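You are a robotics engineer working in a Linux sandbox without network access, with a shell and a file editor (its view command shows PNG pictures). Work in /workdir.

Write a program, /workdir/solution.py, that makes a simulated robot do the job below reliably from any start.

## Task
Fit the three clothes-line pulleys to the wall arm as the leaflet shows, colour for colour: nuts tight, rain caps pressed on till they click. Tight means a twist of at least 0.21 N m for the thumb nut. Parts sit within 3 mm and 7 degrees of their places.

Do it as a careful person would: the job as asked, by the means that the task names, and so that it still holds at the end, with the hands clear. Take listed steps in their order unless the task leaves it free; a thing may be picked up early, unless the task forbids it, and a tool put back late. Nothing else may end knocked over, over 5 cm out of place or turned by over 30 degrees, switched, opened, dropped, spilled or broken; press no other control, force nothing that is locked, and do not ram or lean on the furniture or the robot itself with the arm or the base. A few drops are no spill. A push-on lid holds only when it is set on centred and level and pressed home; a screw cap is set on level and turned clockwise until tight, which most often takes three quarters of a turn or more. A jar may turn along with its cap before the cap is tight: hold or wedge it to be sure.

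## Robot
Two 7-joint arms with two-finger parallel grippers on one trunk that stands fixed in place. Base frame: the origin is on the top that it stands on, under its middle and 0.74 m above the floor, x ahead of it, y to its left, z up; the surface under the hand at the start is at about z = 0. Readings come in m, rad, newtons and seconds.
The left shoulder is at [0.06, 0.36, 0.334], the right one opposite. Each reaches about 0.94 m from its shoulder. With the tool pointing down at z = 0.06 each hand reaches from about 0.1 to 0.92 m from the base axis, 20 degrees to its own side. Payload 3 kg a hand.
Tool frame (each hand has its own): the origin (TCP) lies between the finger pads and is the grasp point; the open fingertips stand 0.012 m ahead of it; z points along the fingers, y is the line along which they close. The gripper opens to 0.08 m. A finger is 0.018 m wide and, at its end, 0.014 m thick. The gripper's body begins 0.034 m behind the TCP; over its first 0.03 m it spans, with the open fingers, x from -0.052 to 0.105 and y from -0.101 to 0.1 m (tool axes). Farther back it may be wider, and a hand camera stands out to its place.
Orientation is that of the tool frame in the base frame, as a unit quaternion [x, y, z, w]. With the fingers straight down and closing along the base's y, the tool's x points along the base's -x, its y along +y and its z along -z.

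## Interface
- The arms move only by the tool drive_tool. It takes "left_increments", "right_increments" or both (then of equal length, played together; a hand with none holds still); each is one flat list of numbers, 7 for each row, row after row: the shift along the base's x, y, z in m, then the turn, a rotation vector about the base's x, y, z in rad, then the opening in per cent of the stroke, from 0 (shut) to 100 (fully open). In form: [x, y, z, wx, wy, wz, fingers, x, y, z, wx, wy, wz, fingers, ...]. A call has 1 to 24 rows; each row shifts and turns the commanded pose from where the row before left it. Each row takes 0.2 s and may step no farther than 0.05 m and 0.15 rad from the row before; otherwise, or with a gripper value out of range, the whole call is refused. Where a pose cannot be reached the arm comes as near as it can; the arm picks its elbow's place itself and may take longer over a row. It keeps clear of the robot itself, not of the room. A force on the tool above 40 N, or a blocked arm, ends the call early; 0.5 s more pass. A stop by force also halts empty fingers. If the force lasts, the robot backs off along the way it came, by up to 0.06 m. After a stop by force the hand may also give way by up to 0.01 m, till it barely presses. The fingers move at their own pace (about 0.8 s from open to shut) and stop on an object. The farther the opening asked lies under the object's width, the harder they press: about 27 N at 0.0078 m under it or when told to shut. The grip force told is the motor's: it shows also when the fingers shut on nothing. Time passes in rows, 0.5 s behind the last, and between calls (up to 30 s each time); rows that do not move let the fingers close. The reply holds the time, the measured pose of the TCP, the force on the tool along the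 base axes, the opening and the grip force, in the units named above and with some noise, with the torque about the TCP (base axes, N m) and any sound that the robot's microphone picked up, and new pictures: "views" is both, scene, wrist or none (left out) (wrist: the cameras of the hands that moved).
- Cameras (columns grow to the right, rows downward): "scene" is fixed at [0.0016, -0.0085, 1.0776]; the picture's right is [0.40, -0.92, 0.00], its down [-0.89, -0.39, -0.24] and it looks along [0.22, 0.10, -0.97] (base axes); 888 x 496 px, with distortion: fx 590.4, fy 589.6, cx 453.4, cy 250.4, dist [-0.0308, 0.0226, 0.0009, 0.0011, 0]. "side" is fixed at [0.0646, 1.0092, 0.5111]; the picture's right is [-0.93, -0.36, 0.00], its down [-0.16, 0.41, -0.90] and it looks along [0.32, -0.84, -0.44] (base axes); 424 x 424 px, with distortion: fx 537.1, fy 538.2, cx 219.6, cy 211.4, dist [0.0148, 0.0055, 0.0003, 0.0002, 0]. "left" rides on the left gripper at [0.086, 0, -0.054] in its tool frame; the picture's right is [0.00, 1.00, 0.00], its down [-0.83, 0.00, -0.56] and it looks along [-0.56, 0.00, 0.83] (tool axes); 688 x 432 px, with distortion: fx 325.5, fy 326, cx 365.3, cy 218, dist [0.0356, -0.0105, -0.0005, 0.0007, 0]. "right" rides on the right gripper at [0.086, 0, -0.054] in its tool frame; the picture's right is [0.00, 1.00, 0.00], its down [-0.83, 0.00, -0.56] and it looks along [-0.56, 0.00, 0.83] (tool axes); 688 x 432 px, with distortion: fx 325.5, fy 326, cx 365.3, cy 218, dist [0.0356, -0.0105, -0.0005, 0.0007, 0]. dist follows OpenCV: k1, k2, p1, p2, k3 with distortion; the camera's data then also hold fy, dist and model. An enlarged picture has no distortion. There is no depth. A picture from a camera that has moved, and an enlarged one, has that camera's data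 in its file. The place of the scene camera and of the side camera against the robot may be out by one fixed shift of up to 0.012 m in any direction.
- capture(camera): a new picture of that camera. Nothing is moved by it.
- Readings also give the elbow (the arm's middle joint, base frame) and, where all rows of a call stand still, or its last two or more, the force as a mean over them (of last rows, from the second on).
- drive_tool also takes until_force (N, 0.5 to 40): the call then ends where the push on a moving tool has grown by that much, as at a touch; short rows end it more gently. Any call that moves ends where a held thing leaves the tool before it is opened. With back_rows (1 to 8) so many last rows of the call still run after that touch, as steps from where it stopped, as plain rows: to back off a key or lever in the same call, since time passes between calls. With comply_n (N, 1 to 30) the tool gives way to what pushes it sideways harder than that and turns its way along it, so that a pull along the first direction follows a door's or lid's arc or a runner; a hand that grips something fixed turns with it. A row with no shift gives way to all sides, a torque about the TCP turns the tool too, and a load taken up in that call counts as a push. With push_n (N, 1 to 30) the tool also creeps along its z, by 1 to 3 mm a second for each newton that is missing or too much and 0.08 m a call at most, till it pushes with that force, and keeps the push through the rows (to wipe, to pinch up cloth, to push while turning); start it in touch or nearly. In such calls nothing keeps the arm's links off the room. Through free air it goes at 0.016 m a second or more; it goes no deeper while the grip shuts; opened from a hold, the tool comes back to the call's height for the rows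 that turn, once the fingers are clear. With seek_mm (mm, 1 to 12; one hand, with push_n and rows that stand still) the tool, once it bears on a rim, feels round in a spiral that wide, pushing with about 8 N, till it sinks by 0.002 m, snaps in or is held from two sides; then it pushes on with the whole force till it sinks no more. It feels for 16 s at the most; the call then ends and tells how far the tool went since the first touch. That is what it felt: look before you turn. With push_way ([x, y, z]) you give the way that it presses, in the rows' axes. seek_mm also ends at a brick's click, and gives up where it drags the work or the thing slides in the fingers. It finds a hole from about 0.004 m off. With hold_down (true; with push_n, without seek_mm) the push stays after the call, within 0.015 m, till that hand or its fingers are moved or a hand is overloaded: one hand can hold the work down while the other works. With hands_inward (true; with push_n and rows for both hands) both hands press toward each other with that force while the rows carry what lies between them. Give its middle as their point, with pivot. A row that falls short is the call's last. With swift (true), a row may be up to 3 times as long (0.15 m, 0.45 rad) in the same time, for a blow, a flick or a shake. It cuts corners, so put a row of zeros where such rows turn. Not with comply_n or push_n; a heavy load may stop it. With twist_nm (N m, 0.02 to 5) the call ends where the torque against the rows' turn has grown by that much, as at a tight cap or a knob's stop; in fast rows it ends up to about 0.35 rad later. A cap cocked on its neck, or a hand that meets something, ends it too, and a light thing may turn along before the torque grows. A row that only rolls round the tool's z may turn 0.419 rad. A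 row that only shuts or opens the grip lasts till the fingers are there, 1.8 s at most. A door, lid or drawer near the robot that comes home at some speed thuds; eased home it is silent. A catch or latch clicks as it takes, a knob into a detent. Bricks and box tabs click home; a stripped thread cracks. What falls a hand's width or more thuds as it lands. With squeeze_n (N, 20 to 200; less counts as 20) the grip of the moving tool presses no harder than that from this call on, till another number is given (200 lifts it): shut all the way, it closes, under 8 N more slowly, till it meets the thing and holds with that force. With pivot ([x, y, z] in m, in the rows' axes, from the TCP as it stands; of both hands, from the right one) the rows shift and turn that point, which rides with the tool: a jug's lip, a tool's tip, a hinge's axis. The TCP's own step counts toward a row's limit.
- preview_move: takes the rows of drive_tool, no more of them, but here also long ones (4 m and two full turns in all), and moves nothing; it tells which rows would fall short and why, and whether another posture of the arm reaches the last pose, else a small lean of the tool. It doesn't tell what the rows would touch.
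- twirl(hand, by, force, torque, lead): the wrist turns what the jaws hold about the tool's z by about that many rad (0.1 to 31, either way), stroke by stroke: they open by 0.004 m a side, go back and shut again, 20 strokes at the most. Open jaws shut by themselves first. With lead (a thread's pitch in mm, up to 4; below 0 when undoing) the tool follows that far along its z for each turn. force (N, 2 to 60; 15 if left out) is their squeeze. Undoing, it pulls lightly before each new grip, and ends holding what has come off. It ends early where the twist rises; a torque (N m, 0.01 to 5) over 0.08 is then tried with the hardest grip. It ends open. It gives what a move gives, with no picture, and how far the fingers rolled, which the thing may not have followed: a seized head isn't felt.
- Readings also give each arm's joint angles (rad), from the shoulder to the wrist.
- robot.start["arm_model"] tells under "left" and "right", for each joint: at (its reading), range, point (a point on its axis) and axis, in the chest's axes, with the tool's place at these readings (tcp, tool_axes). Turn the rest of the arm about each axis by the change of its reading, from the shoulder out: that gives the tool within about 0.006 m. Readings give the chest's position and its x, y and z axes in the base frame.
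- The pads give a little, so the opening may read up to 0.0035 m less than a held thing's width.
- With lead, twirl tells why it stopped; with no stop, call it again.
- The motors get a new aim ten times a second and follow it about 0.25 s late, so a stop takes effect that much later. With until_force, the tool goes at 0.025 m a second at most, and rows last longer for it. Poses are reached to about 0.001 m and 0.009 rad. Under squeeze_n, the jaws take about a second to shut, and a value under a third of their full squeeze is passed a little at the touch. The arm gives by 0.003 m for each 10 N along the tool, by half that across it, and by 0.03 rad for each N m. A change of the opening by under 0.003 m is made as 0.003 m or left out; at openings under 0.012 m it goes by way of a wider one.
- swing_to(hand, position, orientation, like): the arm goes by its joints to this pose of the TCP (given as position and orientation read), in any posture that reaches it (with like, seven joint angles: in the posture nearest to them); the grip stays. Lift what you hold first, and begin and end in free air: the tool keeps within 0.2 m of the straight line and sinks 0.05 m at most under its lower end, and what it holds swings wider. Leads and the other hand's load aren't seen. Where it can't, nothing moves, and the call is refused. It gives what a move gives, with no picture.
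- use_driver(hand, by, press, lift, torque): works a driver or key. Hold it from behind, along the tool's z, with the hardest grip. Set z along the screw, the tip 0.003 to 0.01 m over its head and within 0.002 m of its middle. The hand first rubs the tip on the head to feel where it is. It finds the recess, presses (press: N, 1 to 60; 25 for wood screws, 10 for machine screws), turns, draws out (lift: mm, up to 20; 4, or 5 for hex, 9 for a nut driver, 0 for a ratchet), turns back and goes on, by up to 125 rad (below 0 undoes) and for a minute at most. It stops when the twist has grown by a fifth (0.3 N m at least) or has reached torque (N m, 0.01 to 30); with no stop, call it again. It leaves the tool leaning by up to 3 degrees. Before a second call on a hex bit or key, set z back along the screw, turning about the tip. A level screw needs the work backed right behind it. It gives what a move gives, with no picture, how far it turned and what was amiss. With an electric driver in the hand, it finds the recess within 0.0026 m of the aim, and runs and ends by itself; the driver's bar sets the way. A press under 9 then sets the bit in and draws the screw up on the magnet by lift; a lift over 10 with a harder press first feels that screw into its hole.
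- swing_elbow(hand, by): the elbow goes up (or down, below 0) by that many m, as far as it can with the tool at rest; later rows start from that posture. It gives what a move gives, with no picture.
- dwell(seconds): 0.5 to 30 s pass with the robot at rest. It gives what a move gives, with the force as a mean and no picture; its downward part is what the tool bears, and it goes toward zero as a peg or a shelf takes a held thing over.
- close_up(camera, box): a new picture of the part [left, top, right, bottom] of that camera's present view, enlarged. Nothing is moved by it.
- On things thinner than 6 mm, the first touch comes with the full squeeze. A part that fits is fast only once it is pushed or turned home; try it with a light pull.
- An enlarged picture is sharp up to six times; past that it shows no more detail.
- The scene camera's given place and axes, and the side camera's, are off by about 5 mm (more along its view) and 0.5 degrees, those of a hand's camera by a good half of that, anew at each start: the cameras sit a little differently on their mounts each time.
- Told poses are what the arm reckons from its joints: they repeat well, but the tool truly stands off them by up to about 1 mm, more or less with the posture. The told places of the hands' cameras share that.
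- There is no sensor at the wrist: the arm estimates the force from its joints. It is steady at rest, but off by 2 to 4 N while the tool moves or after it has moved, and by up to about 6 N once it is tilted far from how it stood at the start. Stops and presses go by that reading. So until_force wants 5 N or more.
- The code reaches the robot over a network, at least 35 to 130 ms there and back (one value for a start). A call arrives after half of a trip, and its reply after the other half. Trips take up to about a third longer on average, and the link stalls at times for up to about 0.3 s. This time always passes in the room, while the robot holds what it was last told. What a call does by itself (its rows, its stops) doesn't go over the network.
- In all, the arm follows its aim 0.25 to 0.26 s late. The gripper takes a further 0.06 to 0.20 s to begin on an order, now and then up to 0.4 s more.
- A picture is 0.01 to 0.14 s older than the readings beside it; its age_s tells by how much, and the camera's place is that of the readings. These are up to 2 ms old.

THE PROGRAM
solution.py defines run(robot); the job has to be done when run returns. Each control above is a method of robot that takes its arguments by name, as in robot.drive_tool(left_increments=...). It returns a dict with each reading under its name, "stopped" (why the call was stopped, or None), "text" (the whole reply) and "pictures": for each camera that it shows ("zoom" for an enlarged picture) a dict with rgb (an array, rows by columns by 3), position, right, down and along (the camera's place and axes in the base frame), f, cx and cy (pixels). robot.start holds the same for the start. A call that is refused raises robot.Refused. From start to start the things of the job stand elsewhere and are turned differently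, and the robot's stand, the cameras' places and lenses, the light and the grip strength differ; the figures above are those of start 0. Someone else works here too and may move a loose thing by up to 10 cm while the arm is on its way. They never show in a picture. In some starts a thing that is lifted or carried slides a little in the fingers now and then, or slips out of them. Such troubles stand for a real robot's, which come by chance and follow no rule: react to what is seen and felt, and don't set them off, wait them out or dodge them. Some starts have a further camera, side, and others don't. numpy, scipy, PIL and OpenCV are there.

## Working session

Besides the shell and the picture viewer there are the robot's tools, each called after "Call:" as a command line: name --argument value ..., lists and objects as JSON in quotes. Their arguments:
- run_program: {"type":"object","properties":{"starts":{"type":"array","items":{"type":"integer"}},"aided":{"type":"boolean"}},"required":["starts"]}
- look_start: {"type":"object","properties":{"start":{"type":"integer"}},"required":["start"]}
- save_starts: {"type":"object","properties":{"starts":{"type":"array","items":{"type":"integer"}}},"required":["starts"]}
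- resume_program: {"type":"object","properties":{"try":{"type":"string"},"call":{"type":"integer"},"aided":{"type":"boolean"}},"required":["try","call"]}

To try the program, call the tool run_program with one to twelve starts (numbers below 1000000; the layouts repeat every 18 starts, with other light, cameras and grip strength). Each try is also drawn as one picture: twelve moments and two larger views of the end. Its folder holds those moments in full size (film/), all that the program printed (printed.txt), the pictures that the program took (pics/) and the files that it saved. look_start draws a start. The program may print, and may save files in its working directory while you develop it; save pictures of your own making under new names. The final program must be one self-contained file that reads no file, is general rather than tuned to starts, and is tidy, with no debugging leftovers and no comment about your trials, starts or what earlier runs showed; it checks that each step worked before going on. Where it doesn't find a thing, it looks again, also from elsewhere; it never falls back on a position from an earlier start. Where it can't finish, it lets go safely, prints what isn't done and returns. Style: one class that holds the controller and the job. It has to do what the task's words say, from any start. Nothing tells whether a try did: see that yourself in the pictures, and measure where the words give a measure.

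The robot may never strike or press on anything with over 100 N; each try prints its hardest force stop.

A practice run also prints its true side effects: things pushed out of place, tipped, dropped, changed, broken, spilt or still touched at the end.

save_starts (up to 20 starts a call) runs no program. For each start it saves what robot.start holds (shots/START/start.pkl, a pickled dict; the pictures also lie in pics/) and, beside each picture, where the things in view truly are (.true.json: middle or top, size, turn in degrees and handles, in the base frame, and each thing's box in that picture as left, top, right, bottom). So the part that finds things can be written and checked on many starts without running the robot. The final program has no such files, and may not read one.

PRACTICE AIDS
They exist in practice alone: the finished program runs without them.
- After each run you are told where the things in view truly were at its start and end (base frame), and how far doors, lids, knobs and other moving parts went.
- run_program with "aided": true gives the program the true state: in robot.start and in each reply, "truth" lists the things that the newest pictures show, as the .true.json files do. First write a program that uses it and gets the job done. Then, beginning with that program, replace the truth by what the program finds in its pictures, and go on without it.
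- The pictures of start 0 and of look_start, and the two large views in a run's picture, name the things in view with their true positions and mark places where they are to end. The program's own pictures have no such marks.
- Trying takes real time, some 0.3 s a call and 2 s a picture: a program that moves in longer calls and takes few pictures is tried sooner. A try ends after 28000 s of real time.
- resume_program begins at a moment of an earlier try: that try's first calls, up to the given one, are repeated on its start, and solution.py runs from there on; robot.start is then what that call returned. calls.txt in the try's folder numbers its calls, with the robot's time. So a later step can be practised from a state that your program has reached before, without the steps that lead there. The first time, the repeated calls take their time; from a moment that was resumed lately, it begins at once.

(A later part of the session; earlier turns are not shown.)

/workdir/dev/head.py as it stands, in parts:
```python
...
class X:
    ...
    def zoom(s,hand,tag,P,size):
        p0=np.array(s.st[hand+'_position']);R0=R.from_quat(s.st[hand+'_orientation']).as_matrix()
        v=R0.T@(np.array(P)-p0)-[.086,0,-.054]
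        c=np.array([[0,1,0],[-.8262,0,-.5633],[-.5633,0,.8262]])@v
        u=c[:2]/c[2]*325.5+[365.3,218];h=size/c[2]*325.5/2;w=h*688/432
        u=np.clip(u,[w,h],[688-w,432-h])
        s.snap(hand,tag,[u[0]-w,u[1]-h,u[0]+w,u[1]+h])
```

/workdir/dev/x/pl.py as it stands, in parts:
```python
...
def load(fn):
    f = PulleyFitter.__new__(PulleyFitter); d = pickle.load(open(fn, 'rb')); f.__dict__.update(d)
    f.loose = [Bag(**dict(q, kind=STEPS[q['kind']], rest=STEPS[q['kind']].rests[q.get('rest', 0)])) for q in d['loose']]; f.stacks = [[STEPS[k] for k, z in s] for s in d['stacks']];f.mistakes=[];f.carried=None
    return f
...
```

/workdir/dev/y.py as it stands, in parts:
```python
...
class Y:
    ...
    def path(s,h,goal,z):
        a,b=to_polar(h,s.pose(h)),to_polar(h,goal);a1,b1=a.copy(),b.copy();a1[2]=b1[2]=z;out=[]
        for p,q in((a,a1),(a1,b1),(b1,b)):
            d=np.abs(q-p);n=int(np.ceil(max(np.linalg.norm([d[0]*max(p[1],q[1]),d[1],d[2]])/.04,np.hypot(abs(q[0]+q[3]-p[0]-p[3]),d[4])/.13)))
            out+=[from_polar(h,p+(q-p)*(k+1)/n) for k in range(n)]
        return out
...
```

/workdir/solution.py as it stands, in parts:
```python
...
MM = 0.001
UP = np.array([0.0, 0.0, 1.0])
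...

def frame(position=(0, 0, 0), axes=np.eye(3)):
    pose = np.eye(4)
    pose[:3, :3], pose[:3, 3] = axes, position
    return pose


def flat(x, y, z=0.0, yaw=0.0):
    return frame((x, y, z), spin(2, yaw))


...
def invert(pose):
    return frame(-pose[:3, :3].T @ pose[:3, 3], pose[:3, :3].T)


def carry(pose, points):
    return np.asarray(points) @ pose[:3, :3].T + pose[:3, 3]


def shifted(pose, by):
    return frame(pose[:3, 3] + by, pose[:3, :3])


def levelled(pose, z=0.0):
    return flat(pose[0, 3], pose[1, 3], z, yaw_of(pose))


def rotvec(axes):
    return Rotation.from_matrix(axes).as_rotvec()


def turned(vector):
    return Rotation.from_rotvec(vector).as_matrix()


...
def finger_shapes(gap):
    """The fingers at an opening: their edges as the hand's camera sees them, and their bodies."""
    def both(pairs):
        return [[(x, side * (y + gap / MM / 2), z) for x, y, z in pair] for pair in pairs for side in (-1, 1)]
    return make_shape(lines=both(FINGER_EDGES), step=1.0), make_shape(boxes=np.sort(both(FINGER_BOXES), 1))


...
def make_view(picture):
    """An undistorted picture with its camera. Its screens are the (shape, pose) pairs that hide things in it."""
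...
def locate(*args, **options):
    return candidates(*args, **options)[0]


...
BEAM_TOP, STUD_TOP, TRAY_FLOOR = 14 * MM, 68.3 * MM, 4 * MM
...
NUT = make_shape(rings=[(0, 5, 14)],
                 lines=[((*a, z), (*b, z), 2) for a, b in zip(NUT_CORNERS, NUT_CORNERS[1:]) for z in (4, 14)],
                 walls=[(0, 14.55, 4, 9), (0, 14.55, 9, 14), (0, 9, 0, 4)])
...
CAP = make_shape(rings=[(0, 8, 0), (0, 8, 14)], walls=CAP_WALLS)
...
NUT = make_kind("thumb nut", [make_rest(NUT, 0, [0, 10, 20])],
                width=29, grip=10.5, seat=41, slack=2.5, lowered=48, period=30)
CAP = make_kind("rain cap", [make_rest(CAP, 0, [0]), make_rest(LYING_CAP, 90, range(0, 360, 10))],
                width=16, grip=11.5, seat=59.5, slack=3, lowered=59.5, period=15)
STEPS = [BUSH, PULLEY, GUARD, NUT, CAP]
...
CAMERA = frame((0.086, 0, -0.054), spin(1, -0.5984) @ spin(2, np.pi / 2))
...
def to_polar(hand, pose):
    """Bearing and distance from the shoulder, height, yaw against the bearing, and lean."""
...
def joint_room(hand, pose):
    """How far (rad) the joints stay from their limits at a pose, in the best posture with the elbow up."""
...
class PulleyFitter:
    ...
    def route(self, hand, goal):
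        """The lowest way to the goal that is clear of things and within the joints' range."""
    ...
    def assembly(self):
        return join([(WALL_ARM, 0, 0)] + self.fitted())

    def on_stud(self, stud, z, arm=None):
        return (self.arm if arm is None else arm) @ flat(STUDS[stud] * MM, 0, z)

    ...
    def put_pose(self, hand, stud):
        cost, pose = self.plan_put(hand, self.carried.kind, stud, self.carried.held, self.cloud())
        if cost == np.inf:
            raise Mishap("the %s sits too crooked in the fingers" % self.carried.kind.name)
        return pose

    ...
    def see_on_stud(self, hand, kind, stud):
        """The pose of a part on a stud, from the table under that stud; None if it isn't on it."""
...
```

View /workdir/dev/m.png

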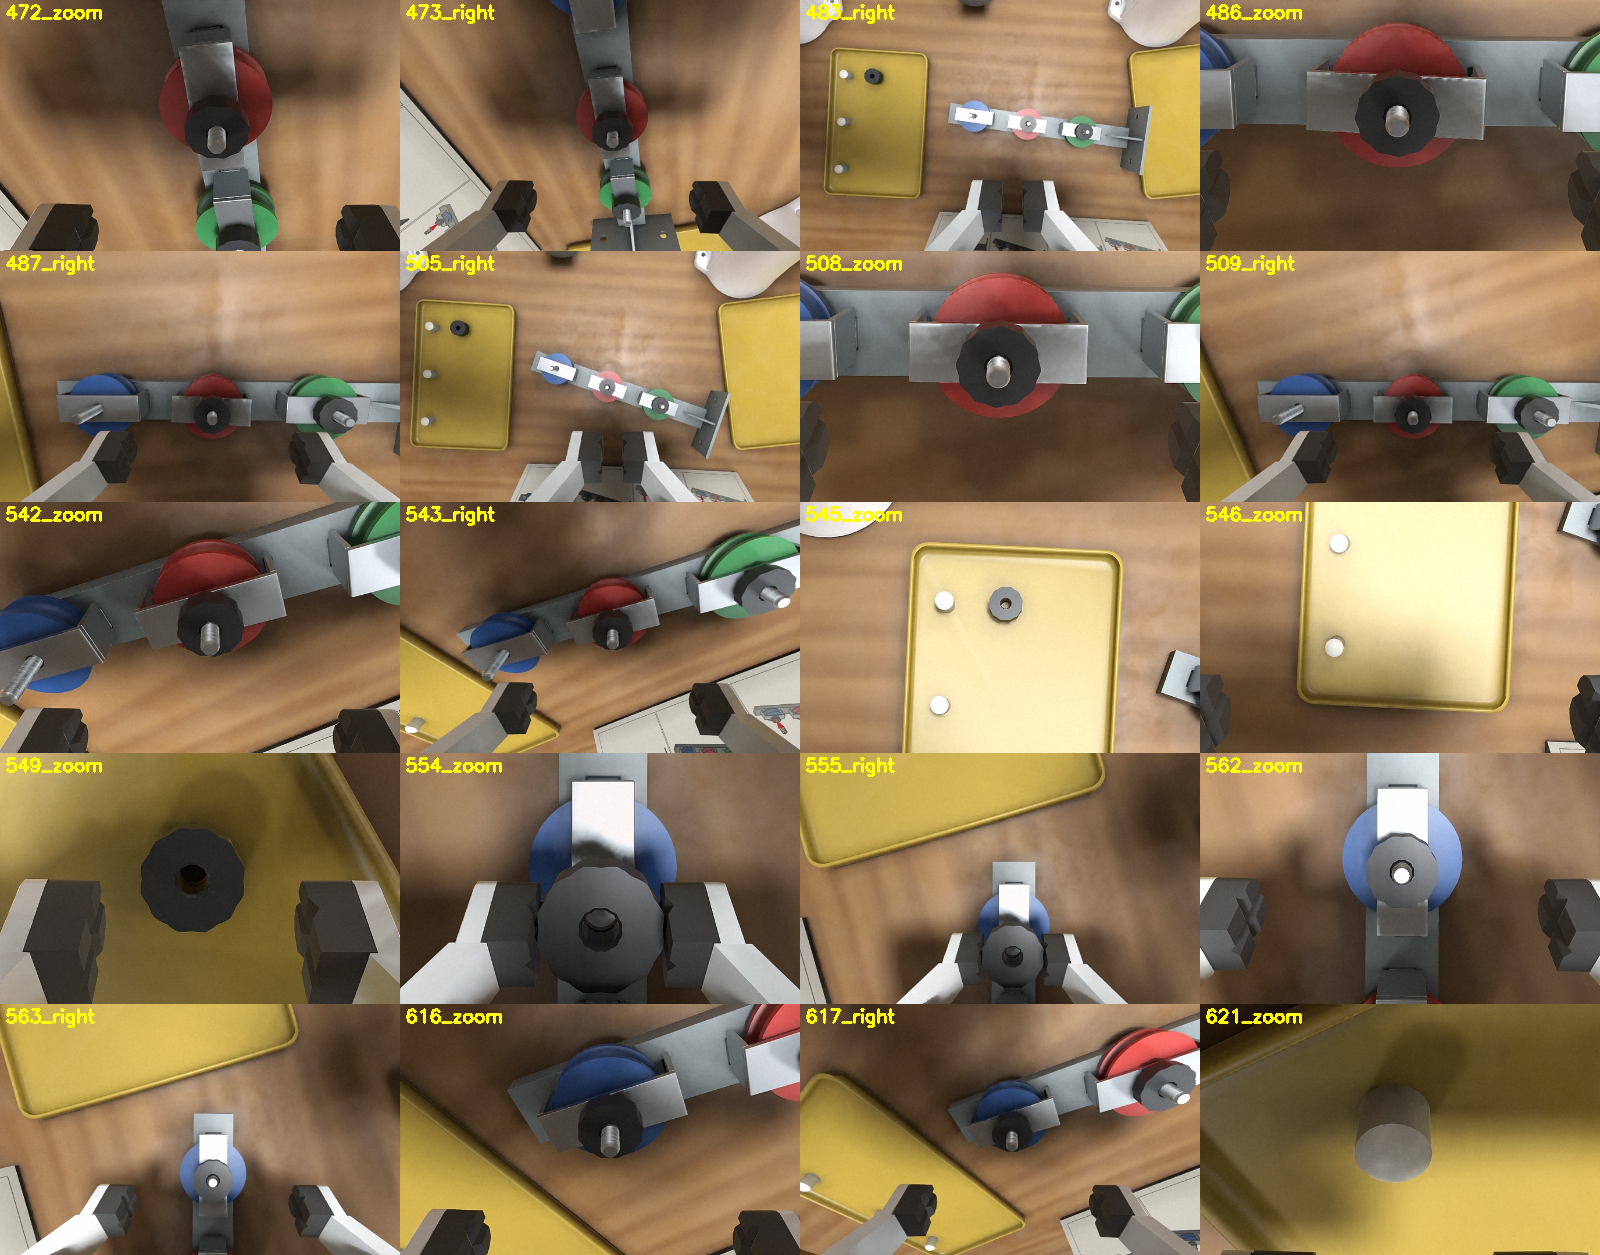

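```bash
cd /workdir; cat > dev/x/n9.py <<'E'
import sys,json;sys.path.insert(0,'/workdir')
from solution import *
np.set_printoptions(precision=1,suppress=True)
R='/workdir/runs/057_start40009/pics/'
def p6(T): return np.r_[T[:3, 3] * 1000, np.degrees(rotvec(T[:3, :3]))].round(1)
def view(n):
    m=json.load(open(R+n+'.json'));m['rgb']=cv2.imread(R+n+'.png')[...,::-1].copy();v=make_view(m)
    v.screens=[(finger_shapes(.08)[1],v.pose@invert(CAMERA))];return v
for z,w,x,y,yaw in (('435_zoom','436_right',.289,.081,-91),('472_zoom','473_right',.289,.081,-91),('486_zoom','487_right',.295,.086,-99),('508_zoom','509_right',.306,.094,-109),('542_zoom','543_right',.306,.094,-109)):
    f=PulleyFitter.__new__(PulleyFitter);f.stacks=[STEPS[:4],STEPS[:3],STEPS[:3]]
    c,v=view(z),view(w)
    f.arm,s=locate(f.assembly(),[flat(x,y,0,np.radians(yaw+d)) for d in (-4,-2,0,2,4)],[v,c],(.015,.015,.004),1.5*MM,[3*MM]*3+[.01,.01,.1]);f.arm=levelled(f.arm)
    f.set_fingers=lambda *a:None;f.look=lambda h,p=None:v if p is None else c
    pose=f.see_on_stud('right',NUT,1)
    print(z,p6(f.arm),round(s,2),None if pose is None else (p6(pose),(carry(pose,NUT.skin)[:,2].max()-NUT.height)*1000))
    kind=NUT;arm=f.arm
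    for h in (41,43,45,47,50):
        p,s=locate(NUT.shape,[f.on_stud(1,h*MM)@flat(0,0,0,a) for a in NUT.rests[0].yaws],[c],(MM,MM,.8*MM),.8*MM,[MM,MM,MM,.01,.01,.1],[(f.assembly(),arm)])
        print('    ',h,p6(invert(f.on_stud(1,0))@p),round(s,2))
E
time python3 dev/x/n9.py; python3 - <<'E'
import cv2,numpy as np
R='/workdir/runs/057_start40009/pics/'
cv2.imwrite('/workdir/dev/m.png',np.vstack([np.hstack([cv2.resize(cv2.imread(R+n+'_zoom.png'),(688,432)) for n in r]) for r in (('472','486'),('508','542'))]))
E
```

```text
435_zoom [282.4  76.2   0.   -0.   -0.  -93.4] 0.71 (array([ 0. ,  0. , 44.3, -0. ,  0.3, 11.7]), np.float64(44.373390347286545))
     41 [-0.8  1.4 42.4 -0.  -0.2 12.1] 0.21
     43 [-0.1  0.2 45.9  0.2  0.3 11.5] 0.87
     45 [-0.   0.1 46.1  0.   0.3 11.6] 0.87
     47 [ 0.   0.  46.2 -0.   0.3 11.7] 0.87
     50 [ 0.1 -0.2 46.4 -0.2  0.2 11.7] 0.81
472_zoom [286.5  73.    0.   -0.   -0.  -94.2] 0.65 (array([ 0.5,  0.2, 44.1, -0. ,  0.2, 20.6]), np.float64(44.155246469419794))
     41 [ 0.   0.3 45.3  0.2  0.4 20.5] 0.83
     43 [ 0.1  0.3 45.4  0.2  0.4 20.6] 0.86
     45 [ 0.5  0.2 45.8 -0.   0.2 20.6] 0.86
     47 [ 0.5  0.2 45.9 -0.   0.2 20.6] 0.86
     50 [ 0.7 -0.6 50.2 -0.  -0.  -0.8] 0.11
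486_zoom [284.6 104.7   0.   -0.   -0.  -97.9] 0.29 (array([-0.8, -0.3, 45.8,  0.2,  0.2, 17.8]), np.float64(45.88583368906116))
     41 [-1.   1.  42.5 -0.1  0.2 18.4] 0.35
     43 [-0.8  0.1 46.9  0.2 -0.  20.1] 0.65
     45 [-0.7 -0.2 47.7  0.3 -0.2 17.5] 0.88
     47 [-0.7 -0.1 47.6  0.4 -0.1 17.9] 0.9
     50 [-0.8 -0.4 48.4  0.1  0.3 17.8] 0.78
508_zoom [ 306.5   94.4    0.    -0.    -0.  -109.3] 0.74 (array([-0.2, -0.3, 44.8,  0.1,  0.3, 11.1]), np.float64(44.89584230705346))
     41 [-0.1  0.9 42.8 -0.3  0.1 10.8] 0.39
     43 [-0.2  0.2 46.4  0.1  0.2 14.6] 0.67
     45 [-0.2 -0.  47.   0.2  0.3 11.6] 0.9
     47 [-0.2 -0.3 48.   0.1  0.3 11.1] 0.89
     50 [-0.2 -0.3 48.1  0.1  0.4 11.2] 0.79
542_zoom [ 305.    95.9    0.    -0.    -0.  -109.6] 0.79 (array([-0.3, -0.5, 41.9,  0.1, -0. ,  6.8]), np.float64(41.901420800572545))
     41 [-0.3 -0.4 44.   0.1 -0.   6.7] 0.87
     43 [-0.3 -0.5 44.1  0.1 -0.   6.7] 0.87
     45 [-0.3 -0.5 44.2  0.1  0.   6.6] 0.87
     47 [-0.4 -0.7 44.4 -0.1 -0.   6.8] 0.87
     50 [-0.9 -2.2 48.6  0.3 -0.  -0.6] 0.23
real	0m16.719s
user	0m14.030s
sys	0m0.170s
```

View /workdir/dev/m.png

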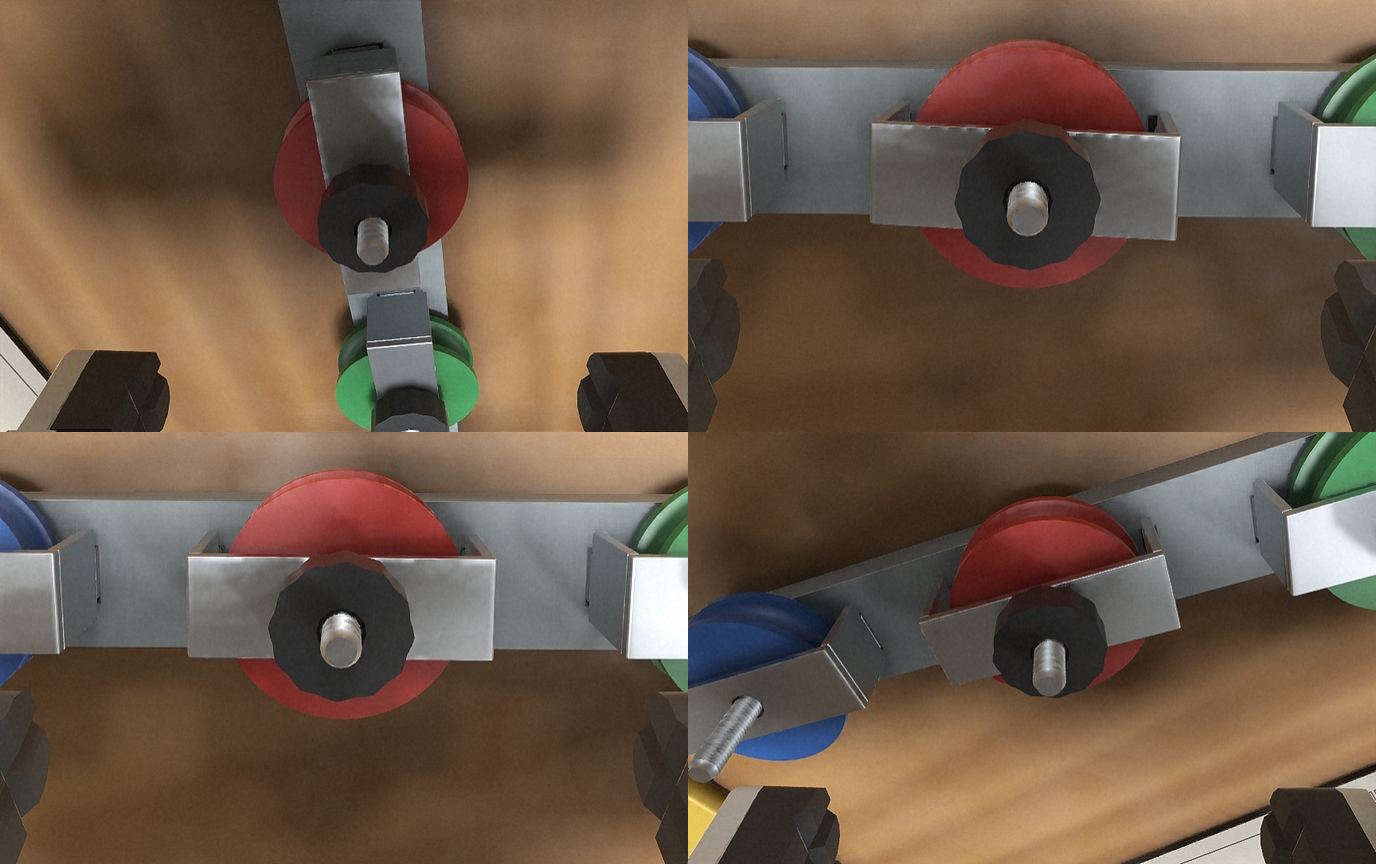

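```bash
cd /workdir; ls runs/057_start40009/pics | grep png | tail -52 | head -32 | tr '\n' ' '; grep -v drive_tool runs/057_start40009/calls.txt | awk '$1>215 && $1<395' | sed 's/ s / /' | tr '\n' ';'; python3 - <<'E'
import cv2,glob,numpy as np,os
fs=sorted(glob.glob('runs/057_start40009/pics/*zoom.png'))
fs=[f for f in fs if int(os.path.basename(f)[:3])<440][-16:]
ims=[]
for f in fs:
    im=cv2.resize(cv2.imread(f),(480,301));cv2.putText(im,os.path.basename(f)[:-4],(5,18),0,.6,(0,255,255),2);ims.append(im)
cv2.imwrite('dev/m.png',np.vstack([np.hstack(ims[i:i+4]) for i in range(0,16,4)]))
E
```

```text
198_left.png 208_zoom.png 209_left.png 213_zoom.png 219_zoom.png 220_right.png 229_zoom.png 230_right.png 234_zoom.png 239_zoom.png 240_right.png 250_zoom.png 251_right.png 254_zoom.png 259_zoom.png 260_right.png 269_zoom.png 270_right.png 273_zoom.png 279_zoom.png 280_right.png 287_zoom.png 288_right.png 362_zoom.png 363_right.png 366_zoom.png 371_zoom.png 372_right.png 380_zoom.png 381_right.png 435_zoom.png 436_right.png 216 403.8 capture;217 405.4 preview_move;219 409.6 close_up;224 419.0 close_up;225 419.2 capture;233 432.5 close_up;234 432.6 capture;235 437.3 preview_move;237 440.1 close_up;242 449.4 close_up;243 449.5 capture;250 459.9 close_up;251 460.0 capture;320 592.0 close_up;321 592.1 capture;322 595.3 preview_move;324 599.3 close_up;329 607.9 close_up;330 608.0 capture;337 618.6 close_up;338 618.7 capture;389 730.0 close_up;390 730.1 capture;
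```

View /workdir/dev/m.png

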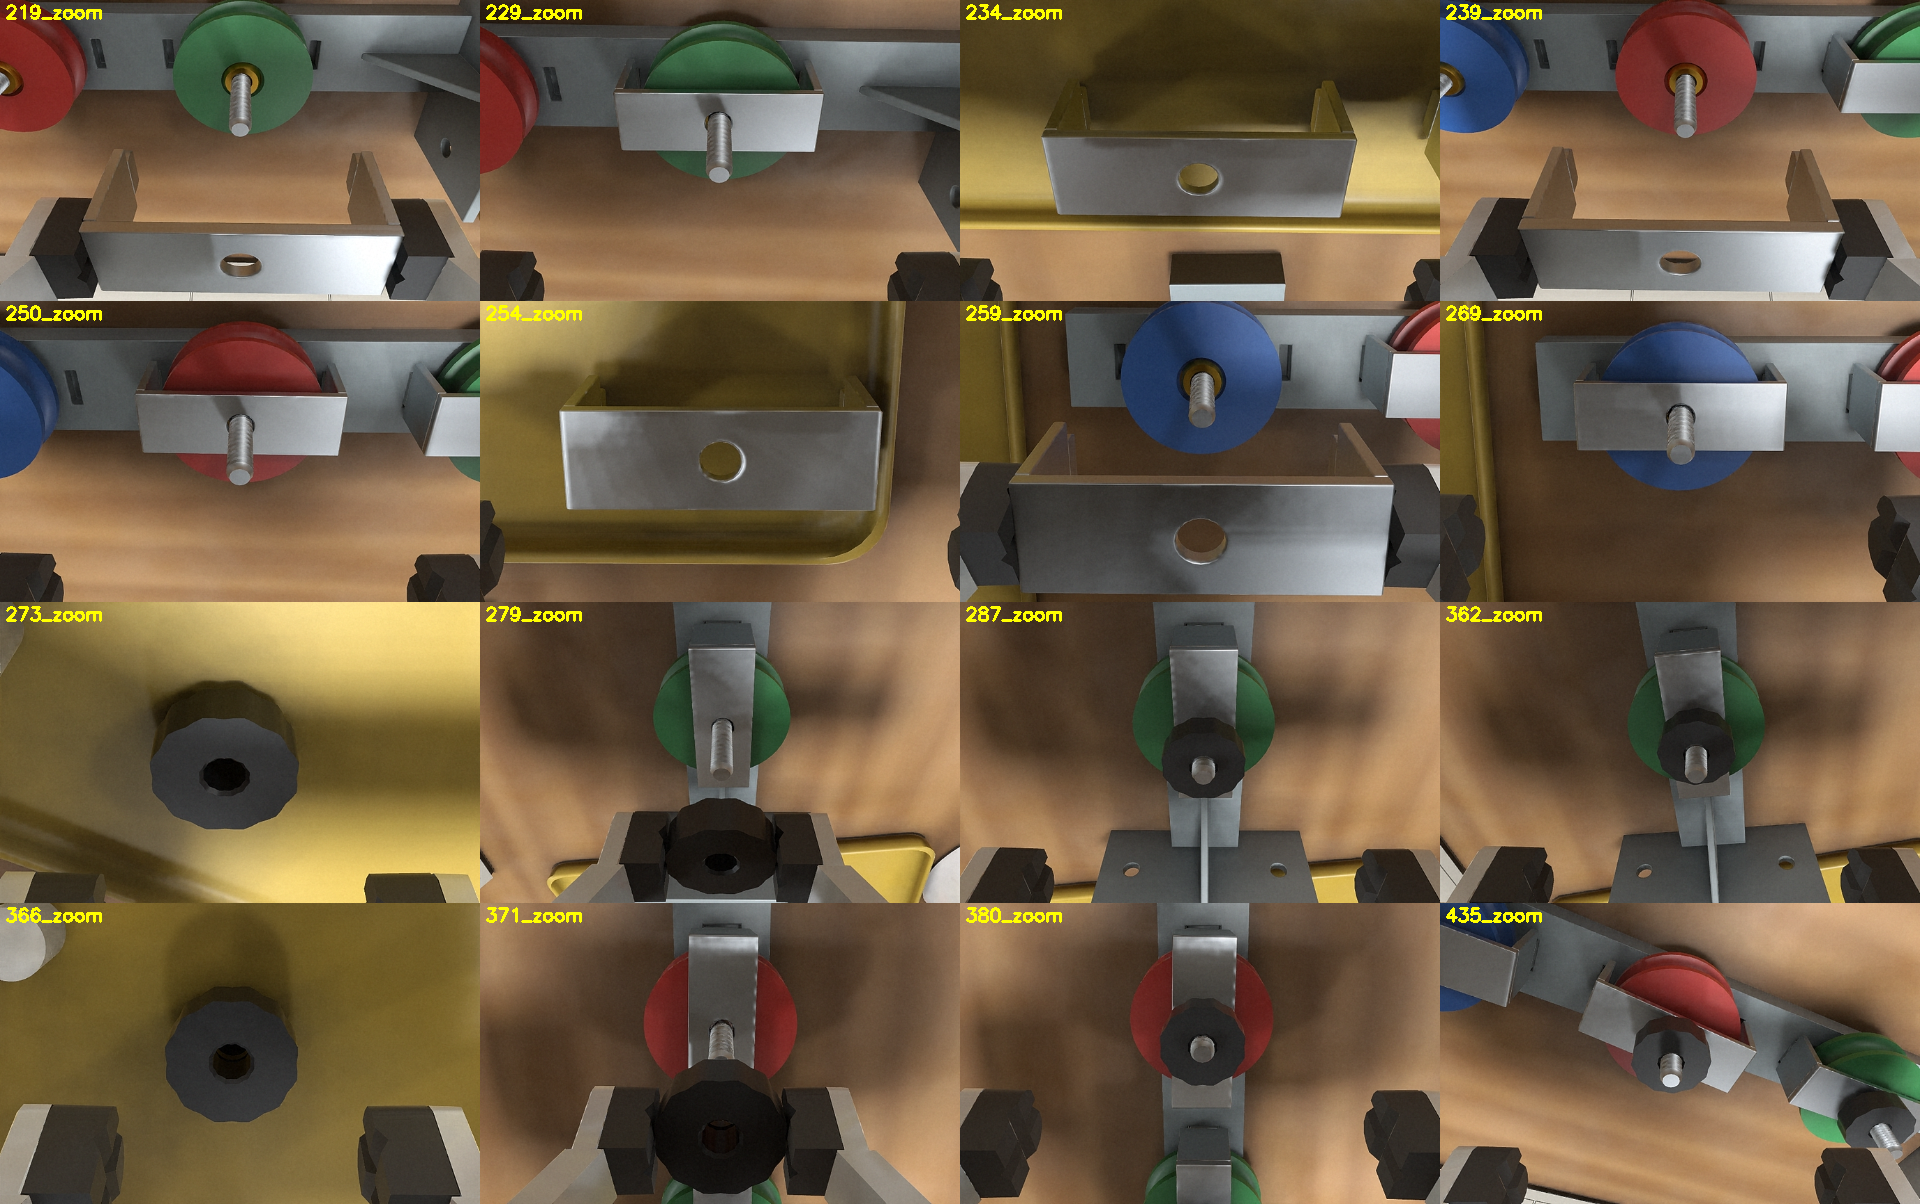

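```bash
cd /workdir; grep -l swing_to runs/0[345]*/calls.txt | tr '\n' ' '; echo; grep -c "fell short" runs/0[345]*/printed.txt | grep -v ':0' | tr '\n' ' '; echo; grep -h REFUSED runs/0[345]*/log.txt | cut -c1-150 | sort | uniq -c | head; for r in runs/0{36,41,49,52}_*; do echo -n "$(grep -c '^> screw_down' $r/log.txt) "; done; echo; grep -n -B6 -A8 swing_to runs/057_start40010/calls.txt | tr '\n' ';'; for r in runs/057*; do python3 - $r <<'E'
import sys
L=[l.split() for l in open(sys.argv[1]+'/calls.txt')]
print(sys.argv[1][-5:],len(L),end=' | ')
E
done
```

```text
runs/040_start49/calls.txt runs/057_start40010/calls.txt 
runs/041_start12131/printed.txt:10 runs/057_start40009/printed.txt:1 runs/057_start40010/printed.txt:1 
3 3 3 3 3 3 3 3 3 3 3 3 3 0 0 3 3 3 0 0 0 3 3 0 0 3 3 3 3 3 3 3 3 3 3 3 3 3 3 0 0 3 3 3 0 3 3 0 
449-449 893.8 s drive_tool;450-450 896.0 s drive_tool;451-451 897.3 s drive_tool;452-452 902.0 s drive_tool;453-453 903.0 s drive_tool;454-454 904.8 s drive_tool;455:455 910.1 s swing_to;456-456 912.9 s drive_tool;457-457 913.0 s capture;458-458 922.2 s preview_move;459-459 925.2 s drive_tool;460-460 929.0 s drive_tool;461-461 930.2 s drive_tool;462-462 932.2 s drive_tool;463-463 934.5 s drive_tool;40004 517 | 40005 578 | 40006 544 | 40007 529 | 40008 567 | 40009 580 | 40010 524 | 40011 582 | 40012 508 | 40013 503 | 40014 486 | 40015 484 | 
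```

```bash
cd /workdir; ls runs/057_start40010/pics | grep png | tail -32 | head -16 | tr '\n' ' '; grep -v drive_tool runs/057_start40010/calls.txt | awk '$1>425 && $1<470' | tr '\n' ';'; cat > dev/x/r9.py <<'E'
import sys,json,glob,os;sys.path.insert(0,'/workdir')
from solution import *
np.set_printoptions(precision=2,suppress=True,linewidth=160)
def pol(h,T): return (to_polar(h,T)*[57.3,1000,1000,57.3,57.3]).round()
def tool(fn):
    m=json.load(open(fn));return frame(m['position'],np.c_[m['right'],m['down'],m['along']])@invert(CAMERA)
for run,pic,arm,cap in (('40009','621_zoom',(.306,.094,-109.5),(.377,-.259)),('40010',None,(.285,.094,-90),(.373,-.242))):
    if pic is None:
        for fn in sorted(glob.glob('/workdir/runs/057_start%s/pics/*zoom.json'%run))[-14:]: print(os.path.basename(fn),tool(fn)[:3,3],pol('right',tool(fn)))
        continue
    T=tool('/workdir/runs/057_start%s/pics/%s.json'%(run,pic));T=frame(T[:3,3],turned(rotvec(T[:3,:3])))
    f=PulleyFitter.__new__(PulleyFitter);f.stacks=[STEPS[:4]]*3;f.arm=flat(arm[0],arm[1],0,np.radians(arm[2]));f.loose=[];f.trays=[];f.leaflet=None
    g=shifted(T,-.04*UP);held=invert(g)@flat(*g[:2,3]-0,.004);print('pick',pol('right',g))
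    f.aim={'right':g};f.carried=Bag(kind=CAP,held=held)
    goal=shifted(f.put_pose('right',0),(STUD_TOP+.018-CAP.lowered)*UP)
    for p in f.route('right',goal): print(pol('right',p),round(joint_room('right',p),2))
E
python3 dev/x/r9.py; grep -n -B14 -A3 "swing_to" runs/040_start49/log.txt | cut -c1-170; grep -n -m1 -B12 -A3 "> withdraw" runs/041_start12131/log.txt | cut -c1-170
```

```text
366_zoom.png 367_right.png 421_zoom.png 422_right.png 425_zoom.png 431_zoom.png 432_right.png 439_zoom.png 440_right.png 493_zoom.png 494_right.png 498_zoom.png 507_right.png 515_zoom.png 516_zoom.png 518_zoom.png 444 881.8 s close_up;445 882.0 s capture;446 887.6 s preview_move;448 892.6 s close_up;455 910.1 s swing_to;457 913.0 s capture;458 922.2 s preview_move;464 934.6 s close_up;465 937.9 s close_up;467 943.6 s close_up;468 947.0 s close_up;469 955.9 s preview_move;pick [ 18. 331.  19.  42.  -0.]
[ 18. 331.  43.  42.  -0.] 0.25
[ 18. 331.  67.  42.  -0.] 0.23
[ 18. 331.  91.  42.  -0.] 0.2
[ 18. 331. 115.  42.  -0.] 0.17
[ 20. 348. 115.  39.  -0.] 0.22
[ 23. 365. 115.  36.  -0.] 0.27
[ 26. 382. 115.  33.  -0.] 0.32
[ 28. 398. 115.  30.  -0.] 0.37
[ 31. 415. 115.  27.  -0.] 0.42
[ 34. 432. 115.  25.  -0.] 0.47
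[ 36. 448. 115.  22.  -0.] 0.52
[ 39. 465. 115.  19.  -0.] 0.58
[ 42. 482. 115.  16.  -0.] 0.63
[ 44. 498. 115.  13.  -0.] 0.68
[ 47. 515. 115.  10.  -0.] 0.71
[ 50. 532. 115.   7.  -0.] 0.74
[ 52. 549. 115.   4.  -0.] 0.76
[ 55. 565. 115.   1.  -0.] 0.78
[ 58. 582. 115.  -2.  -0.] 0.81
[ 60. 599. 115.  -5.  -0.] 0.84
[ 63. 615. 115.  -8.  -0.] 0.87
[ 63. 615. 101.  -8.  -0.] 0.84
498_zoom.json [ 0.37 -0.24  0.06] [ 21. 335.  58.  54.   0.]
515_zoom.json [ 0.43 -0.01  0.3 ] [ 44. 513. 302. -44.  34.]
516_zoom.json [ 0.43 -0.01  0.3 ] [ 44. 513. 302. -44.  34.]
518_zoom.json [ 0.41 -0.24  0.3 ] [ 18. 373. 302. -19.  34.]
519_zoom.json [ 0.41 -0.24  0.3 ] [ 18. 373. 302. -19.  34.]
522_zoom.json [ 0.39 -0.01  0.05] [ 47. 484.  55.  -3.   0.]
527_zoom.json [0.29 0.19 0.1 ] [ 68. 598. 101.   7.  -0.]
536_zoom.json [0.29 0.19 0.11] [ 68. 598. 115.   6.  -0.]
541_zoom.json [ 0.28 -0.25  0.06] [ 26. 247.  61.  49.  30.]
546_zoom.json [0.28 0.1  0.1 ] [ 64. 508. 103.  26.  30.]
555_zoom.json [0.29 0.1  0.12] [ 64. 508. 115.  26.  30.]
559_zoom.json [ 0.19 -0.26  0.06] [ 36. 164.  60.  38.  45.]
564_zoom.json [ 0.29 -0.    0.1 ] [ 58. 422. 102.   2.  45.]
574_zoom.json [ 0.29 -0.    0.11] [ 58. 422. 115.   2.  44.]
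1-> withdraw () [293/1]
2-> let_go (right) [293/1]
3-   #1 t166 r n2 d[0. 0. 0.] w0.00 g100  -> [ 422.6 -188.1  193. ] F [-1.6, 0.9, 0.8] Tz 0.09 gap 79.5 0.0  
4-> untwist (right) [295/1]
5-   #2 t167 r n2 d[0.  0.  6.8] w0.00 g100  -> [ 422.2 -189.6  198.1] F [-2.6, -0.2, 0.9] Tz 0.09 gap 79.5 0.0  
6:   #3 swing_to  P0 
7-   #4 t175 r n13 d[ -37.3 -365.8   80.2] w-0.94 g100  -> [ 402.4 -547.1  330.5] F [-1.8, 0.2, 1.4] Tz 0.05 gap 79.5 0.0  
242-   #122 capture  P44 
243-     locate measure_arm [341.6 139.2  -1.2  -0.   -0.  -99.2] share 0.91 L41
244-     locate see_on_stud [357.7 238.8  28.1   0.2  -0.  -99.1] share 0.20 L42
245-     locate see_on_stud [358.4 237.9  26.8  -4.7  -5.2 -99. ] share 0.29 L43
246-< make_fast False
247-> scan (right, 0.3575, 0.2379) [583/32]
248-   #123 t211 r n7 d[ 41.4   0.1 182.1] w0.16 g100  -> [398.9 237.7 302.3] F [0.8, -1.0, -1.6] Tz 0.03 gap 80.1 0.1  
249-   #124 close_up [214, 59, 520, 251] P45 
250-   #125 close_up [214, 184, 519, 376] P46 
251-  loose [('pulley', 'red', 177, 511, 0, ''), ('pulley', 'blue', 269, 514, 0, ''), ('guard', '', 193, -107, 0, ''), ('nut', '', 201, -167, 0, ''), ('cap', '', 201, -22
252-> scan (right, 0.3607, 0.5181) [593/34]
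253-   #126 t214 r n10 d[-24.  280.2  -7.7] w0.00 g100  -> [400.3 272.1 300.9] F [1.0, 0.0, -1.1] Tz 0.09 gap 80.1 0.1  
254:> withdraw () [597/34]
255-> let_go (right) [597/34]
256-   #127 t215 r n2 d[0. 0. 0.] w0.00 g100  -> [400.3 272.  300.8] F [0.9, 0.1, -1.1] Tz 0.09 gap 80.1 0.0  
257-> untwist (right) [599/34]
```

```bash
cd /workdir; cat > dev/x/q5.py <<'E'
import sys,pickle,glob;sys.path.insert(0,'/workdir')
from solution import *
np.set_printoptions(precision=2,suppress=True,linewidth=160)
def pol(h,T): return (to_polar(h,T)*[57.3,1000,1000,57.3,57.3]).round()
rows=[]
for fn in sorted(glob.glob('/workdir/runs/0[345][169 2]_*/rec.pkl')):
    with open(fn,'rb') as F:
        prev=None
        while True:
            try: n,name,kw,d=pickle.load(F)
            except Exception: break
            if name!='drive_tool': continue
            h='left' if 'left_increments' in kw else 'right'
            T=frame(d[h+'_position'],Rotation.from_quat(d[h+'_orientation']).as_matrix());q=np.array(d[h+'_joint angles'])
            rows.append((fn[14:28],n,h,pol(h,T),q,T))
print(len(rows))
big=[r for r in rows if abs(r[4][4])>1.0]
print(len(big));seen=set()
for r in big:
    if (r[0],r[1]//30) in seen: continue
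    seen.add((r[0],r[1]//30));print(*r[:5],round(joint_room(r[2],r[5]),2))
    if len(seen)>22: break
print('similar')
k=0
for r in rows:
    p=r[3]
    if r[2]=='right' and 300<p[1]<360 and abs(p[4])<3 and p[2]<25 and p[3]>20 and r[1]>400 and (r[0],-1) not in seen:
        seen.add((r[0],-1));print(*r[:5],round(joint_room(r[2],r[5]),2));k+=1
        if k>12: break
E
time python3 dev/x/q5.py
```

```text
15933
880
036_start73/re 374 right [  55.  478.   65. -104.   -0.] [ 2.06  0.66 -0.99  2.37  1.04  0.64  1.1 ] 0.54
036_start73/re 390 right [  55.  479.   60. -104.   -0.] [ 2.04  0.67 -0.96  2.37  1.04  0.63  1.1 ] 0.54
036_start73/re 426 right [ 20. 386.  19.  40.  -0.] [ 1.05  0.44 -0.49  2.62  1.03  0.23 -1.46] 0.27
036_start75/re 87 left [ 29. 324.  19.  16.  10.] [ 0.47  0.44 -0.76  2.72  1.01  0.46 -0.46] 0.34
036_start75/re 167 left [-38. 349.  63.   8.  -0.] [ 2.48 -0.38 -2.06  2.77 -1.09  0.38  0.91] 0.28
036_start77/re 256 right [ 70. 663. 115. 181.   0.] [ 0.33  1.08  1.13  1.69 -1.08  1.12 -2.6 ] 0.83
036_start77/re 270 right [ 70. 663.  61. 195.   0.] [ 0.4   1.11  1.    1.67 -1.09  1.02 -2.83] 0.61
036_start77/re 325 right [ 67. 569. 115. 182.   1.] [ 0.08  0.84  1.13  2.09 -1.02  0.91 -2.52] 0.77
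036_start77/re 331 right [ 67. 569.  64. 195.  -0.] [ 0.16  0.91  1.02  2.05 -1.1   0.86 -2.72] 0.7
036_start77/re 369 right [ 66. 568.  58. 195.  -0.] [ 0.2   0.88  0.96  2.05 -1.06  0.82 -2.73] 0.68
036_start77/re 410 right [ 62. 478.  66. 195.   0.] [-0.04  0.67  1.    2.38 -1.05  0.65 -2.68] 0.54
036_start77/re 422 right [ 62. 477.  62. 195.   0.] [-0.03  0.68  0.99  2.37 -1.06  0.64 -2.68] 0.54
036_start79/re 332 right [ 66. 549.  64. 195.  -0.] [ 0.17  0.8   0.95  2.13 -1.01  0.76 -2.75] 0.66
036_start79/re 421 right [ 61. 457.  60. 195.   0.] [ 0.01  0.58  0.93  2.44 -1.01  0.55 -2.69] 0.5
036_start83/re 250 right [ 70. 644. 115. 182.   0.] [ 0.28  1.04  1.13  1.77 -1.07  1.09 -2.57] 0.86
036_start83/re 272 right [ 70. 645.  59. 195.   0.] [ 0.37  1.05  0.97  1.75 -1.06  0.96 -2.81] 0.65
036_start83/re 335 right [ 66. 552.  65. 194.  -0.] [ 0.13  0.87  1.01  2.11 -1.08  0.83 -2.71] 0.67
036_start83/re 360 right [ 66. 552.  59. 194.   0.] [ 0.17  0.83  0.95  2.12 -1.04  0.78 -2.72] 0.65
036_start83/re 422 right [ 61. 462.  65. 195.   0.] [-0.03  0.6   0.97  2.43 -1.01  0.58 -2.7 ] 0.52
036_start83/re 450 right [ 61. 462.  58. 195.  -0.] [-0.02  0.63  0.95  2.42 -1.04  0.59 -2.68] 0.51
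036_start84/re 366 right [ 62. 593.  64. 195.   0.] [ 0.16  0.91  0.96  1.97 -1.03  0.85 -2.77] 0.72
036_start84/re 390 right [ 62. 594.  58. 195.  -0.] [ 0.17  0.92  0.95  1.96 -1.04  0.85 -2.77] 0.72
036_start84/re 449 right [ 56. 506.  65. 195.   0.] [-0.09  0.74  1.    2.28 -1.06  0.71 -2.69] 0.59
similar
036_start75/re 471 right [ 25. 309.  19.  50.   0.] [ 0.43  0.28 -0.06  2.93 -0.23 -0.07 -0.7 ] 0.2
036_start77/re 464 right [ 25. 321.  19.  35.   0.] [ 0.43  0.29  0.02  2.9   0.11 -0.04 -0.7 ] 0.2
036_start78/re 451 right [ 27. 320.  19.  33.   0.] [ 0.47  0.29  0.03  2.9   0.12 -0.04 -0.66] 0.2
036_start79/re 451 right [ 25. 347.  20.  50.  -0.] [ 0.44  0.31  0.    2.83  0.05  0.   -0.91] 0.21
036_start83/re 476 right [ 24. 316.  19.  36.   0.] [ 0.36  0.29 -0.08  2.89 -0.55 -0.04 -0.22] 0.15
036_start84/re 521 right [ 33. 314.  19.  42.   0.] [ 0.47  0.29 -0.07  2.87 -0.71 -0.03 -0.19] 0.15
036_start85/re 441 right [ 18. 333.  18.  42.   0.] [-1.87 -0.45  2.48  2.72  1.36  0.27 -1.73] 0.2
036_start87/re 466 right [ 26. 318.  19.  34.   0.] [ 0.42  0.29 -0.07  2.9  -0.37 -0.04 -0.31] 0.2
036_start88/re 469 right [ 31. 326.  18.  44.  -0.] [ 0.52  0.3  -0.02  2.88 -0.19 -0.04 -0.62] 0.16
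041_start1001/ 446 right [ 24. 315.  19.  35.  -0.] [ 0.37  0.29 -0.08  2.9  -0.49 -0.05 -0.25] 0.14
041_start13244 507 right [ 21. 334.  20.  69.  -0.] [ 0.34  0.3  -0.01  2.86 -0.13 -0.02 -1.11] 0.2
041_start3227/ 438 right [ 24. 320.  18.  35.  -0.] [ 0.46  0.29  0.07  2.88  0.42 -0.04 -0.93] 0.15
041_start7679/ 452 right [ 24. 316.  19.  36.  -0.] [ 0.44  0.29  0.04  2.91  0.24 -0.06 -0.8 ] 0.2
real	0m2.560s
user	0m2.142s
sys	0m0.129s
```

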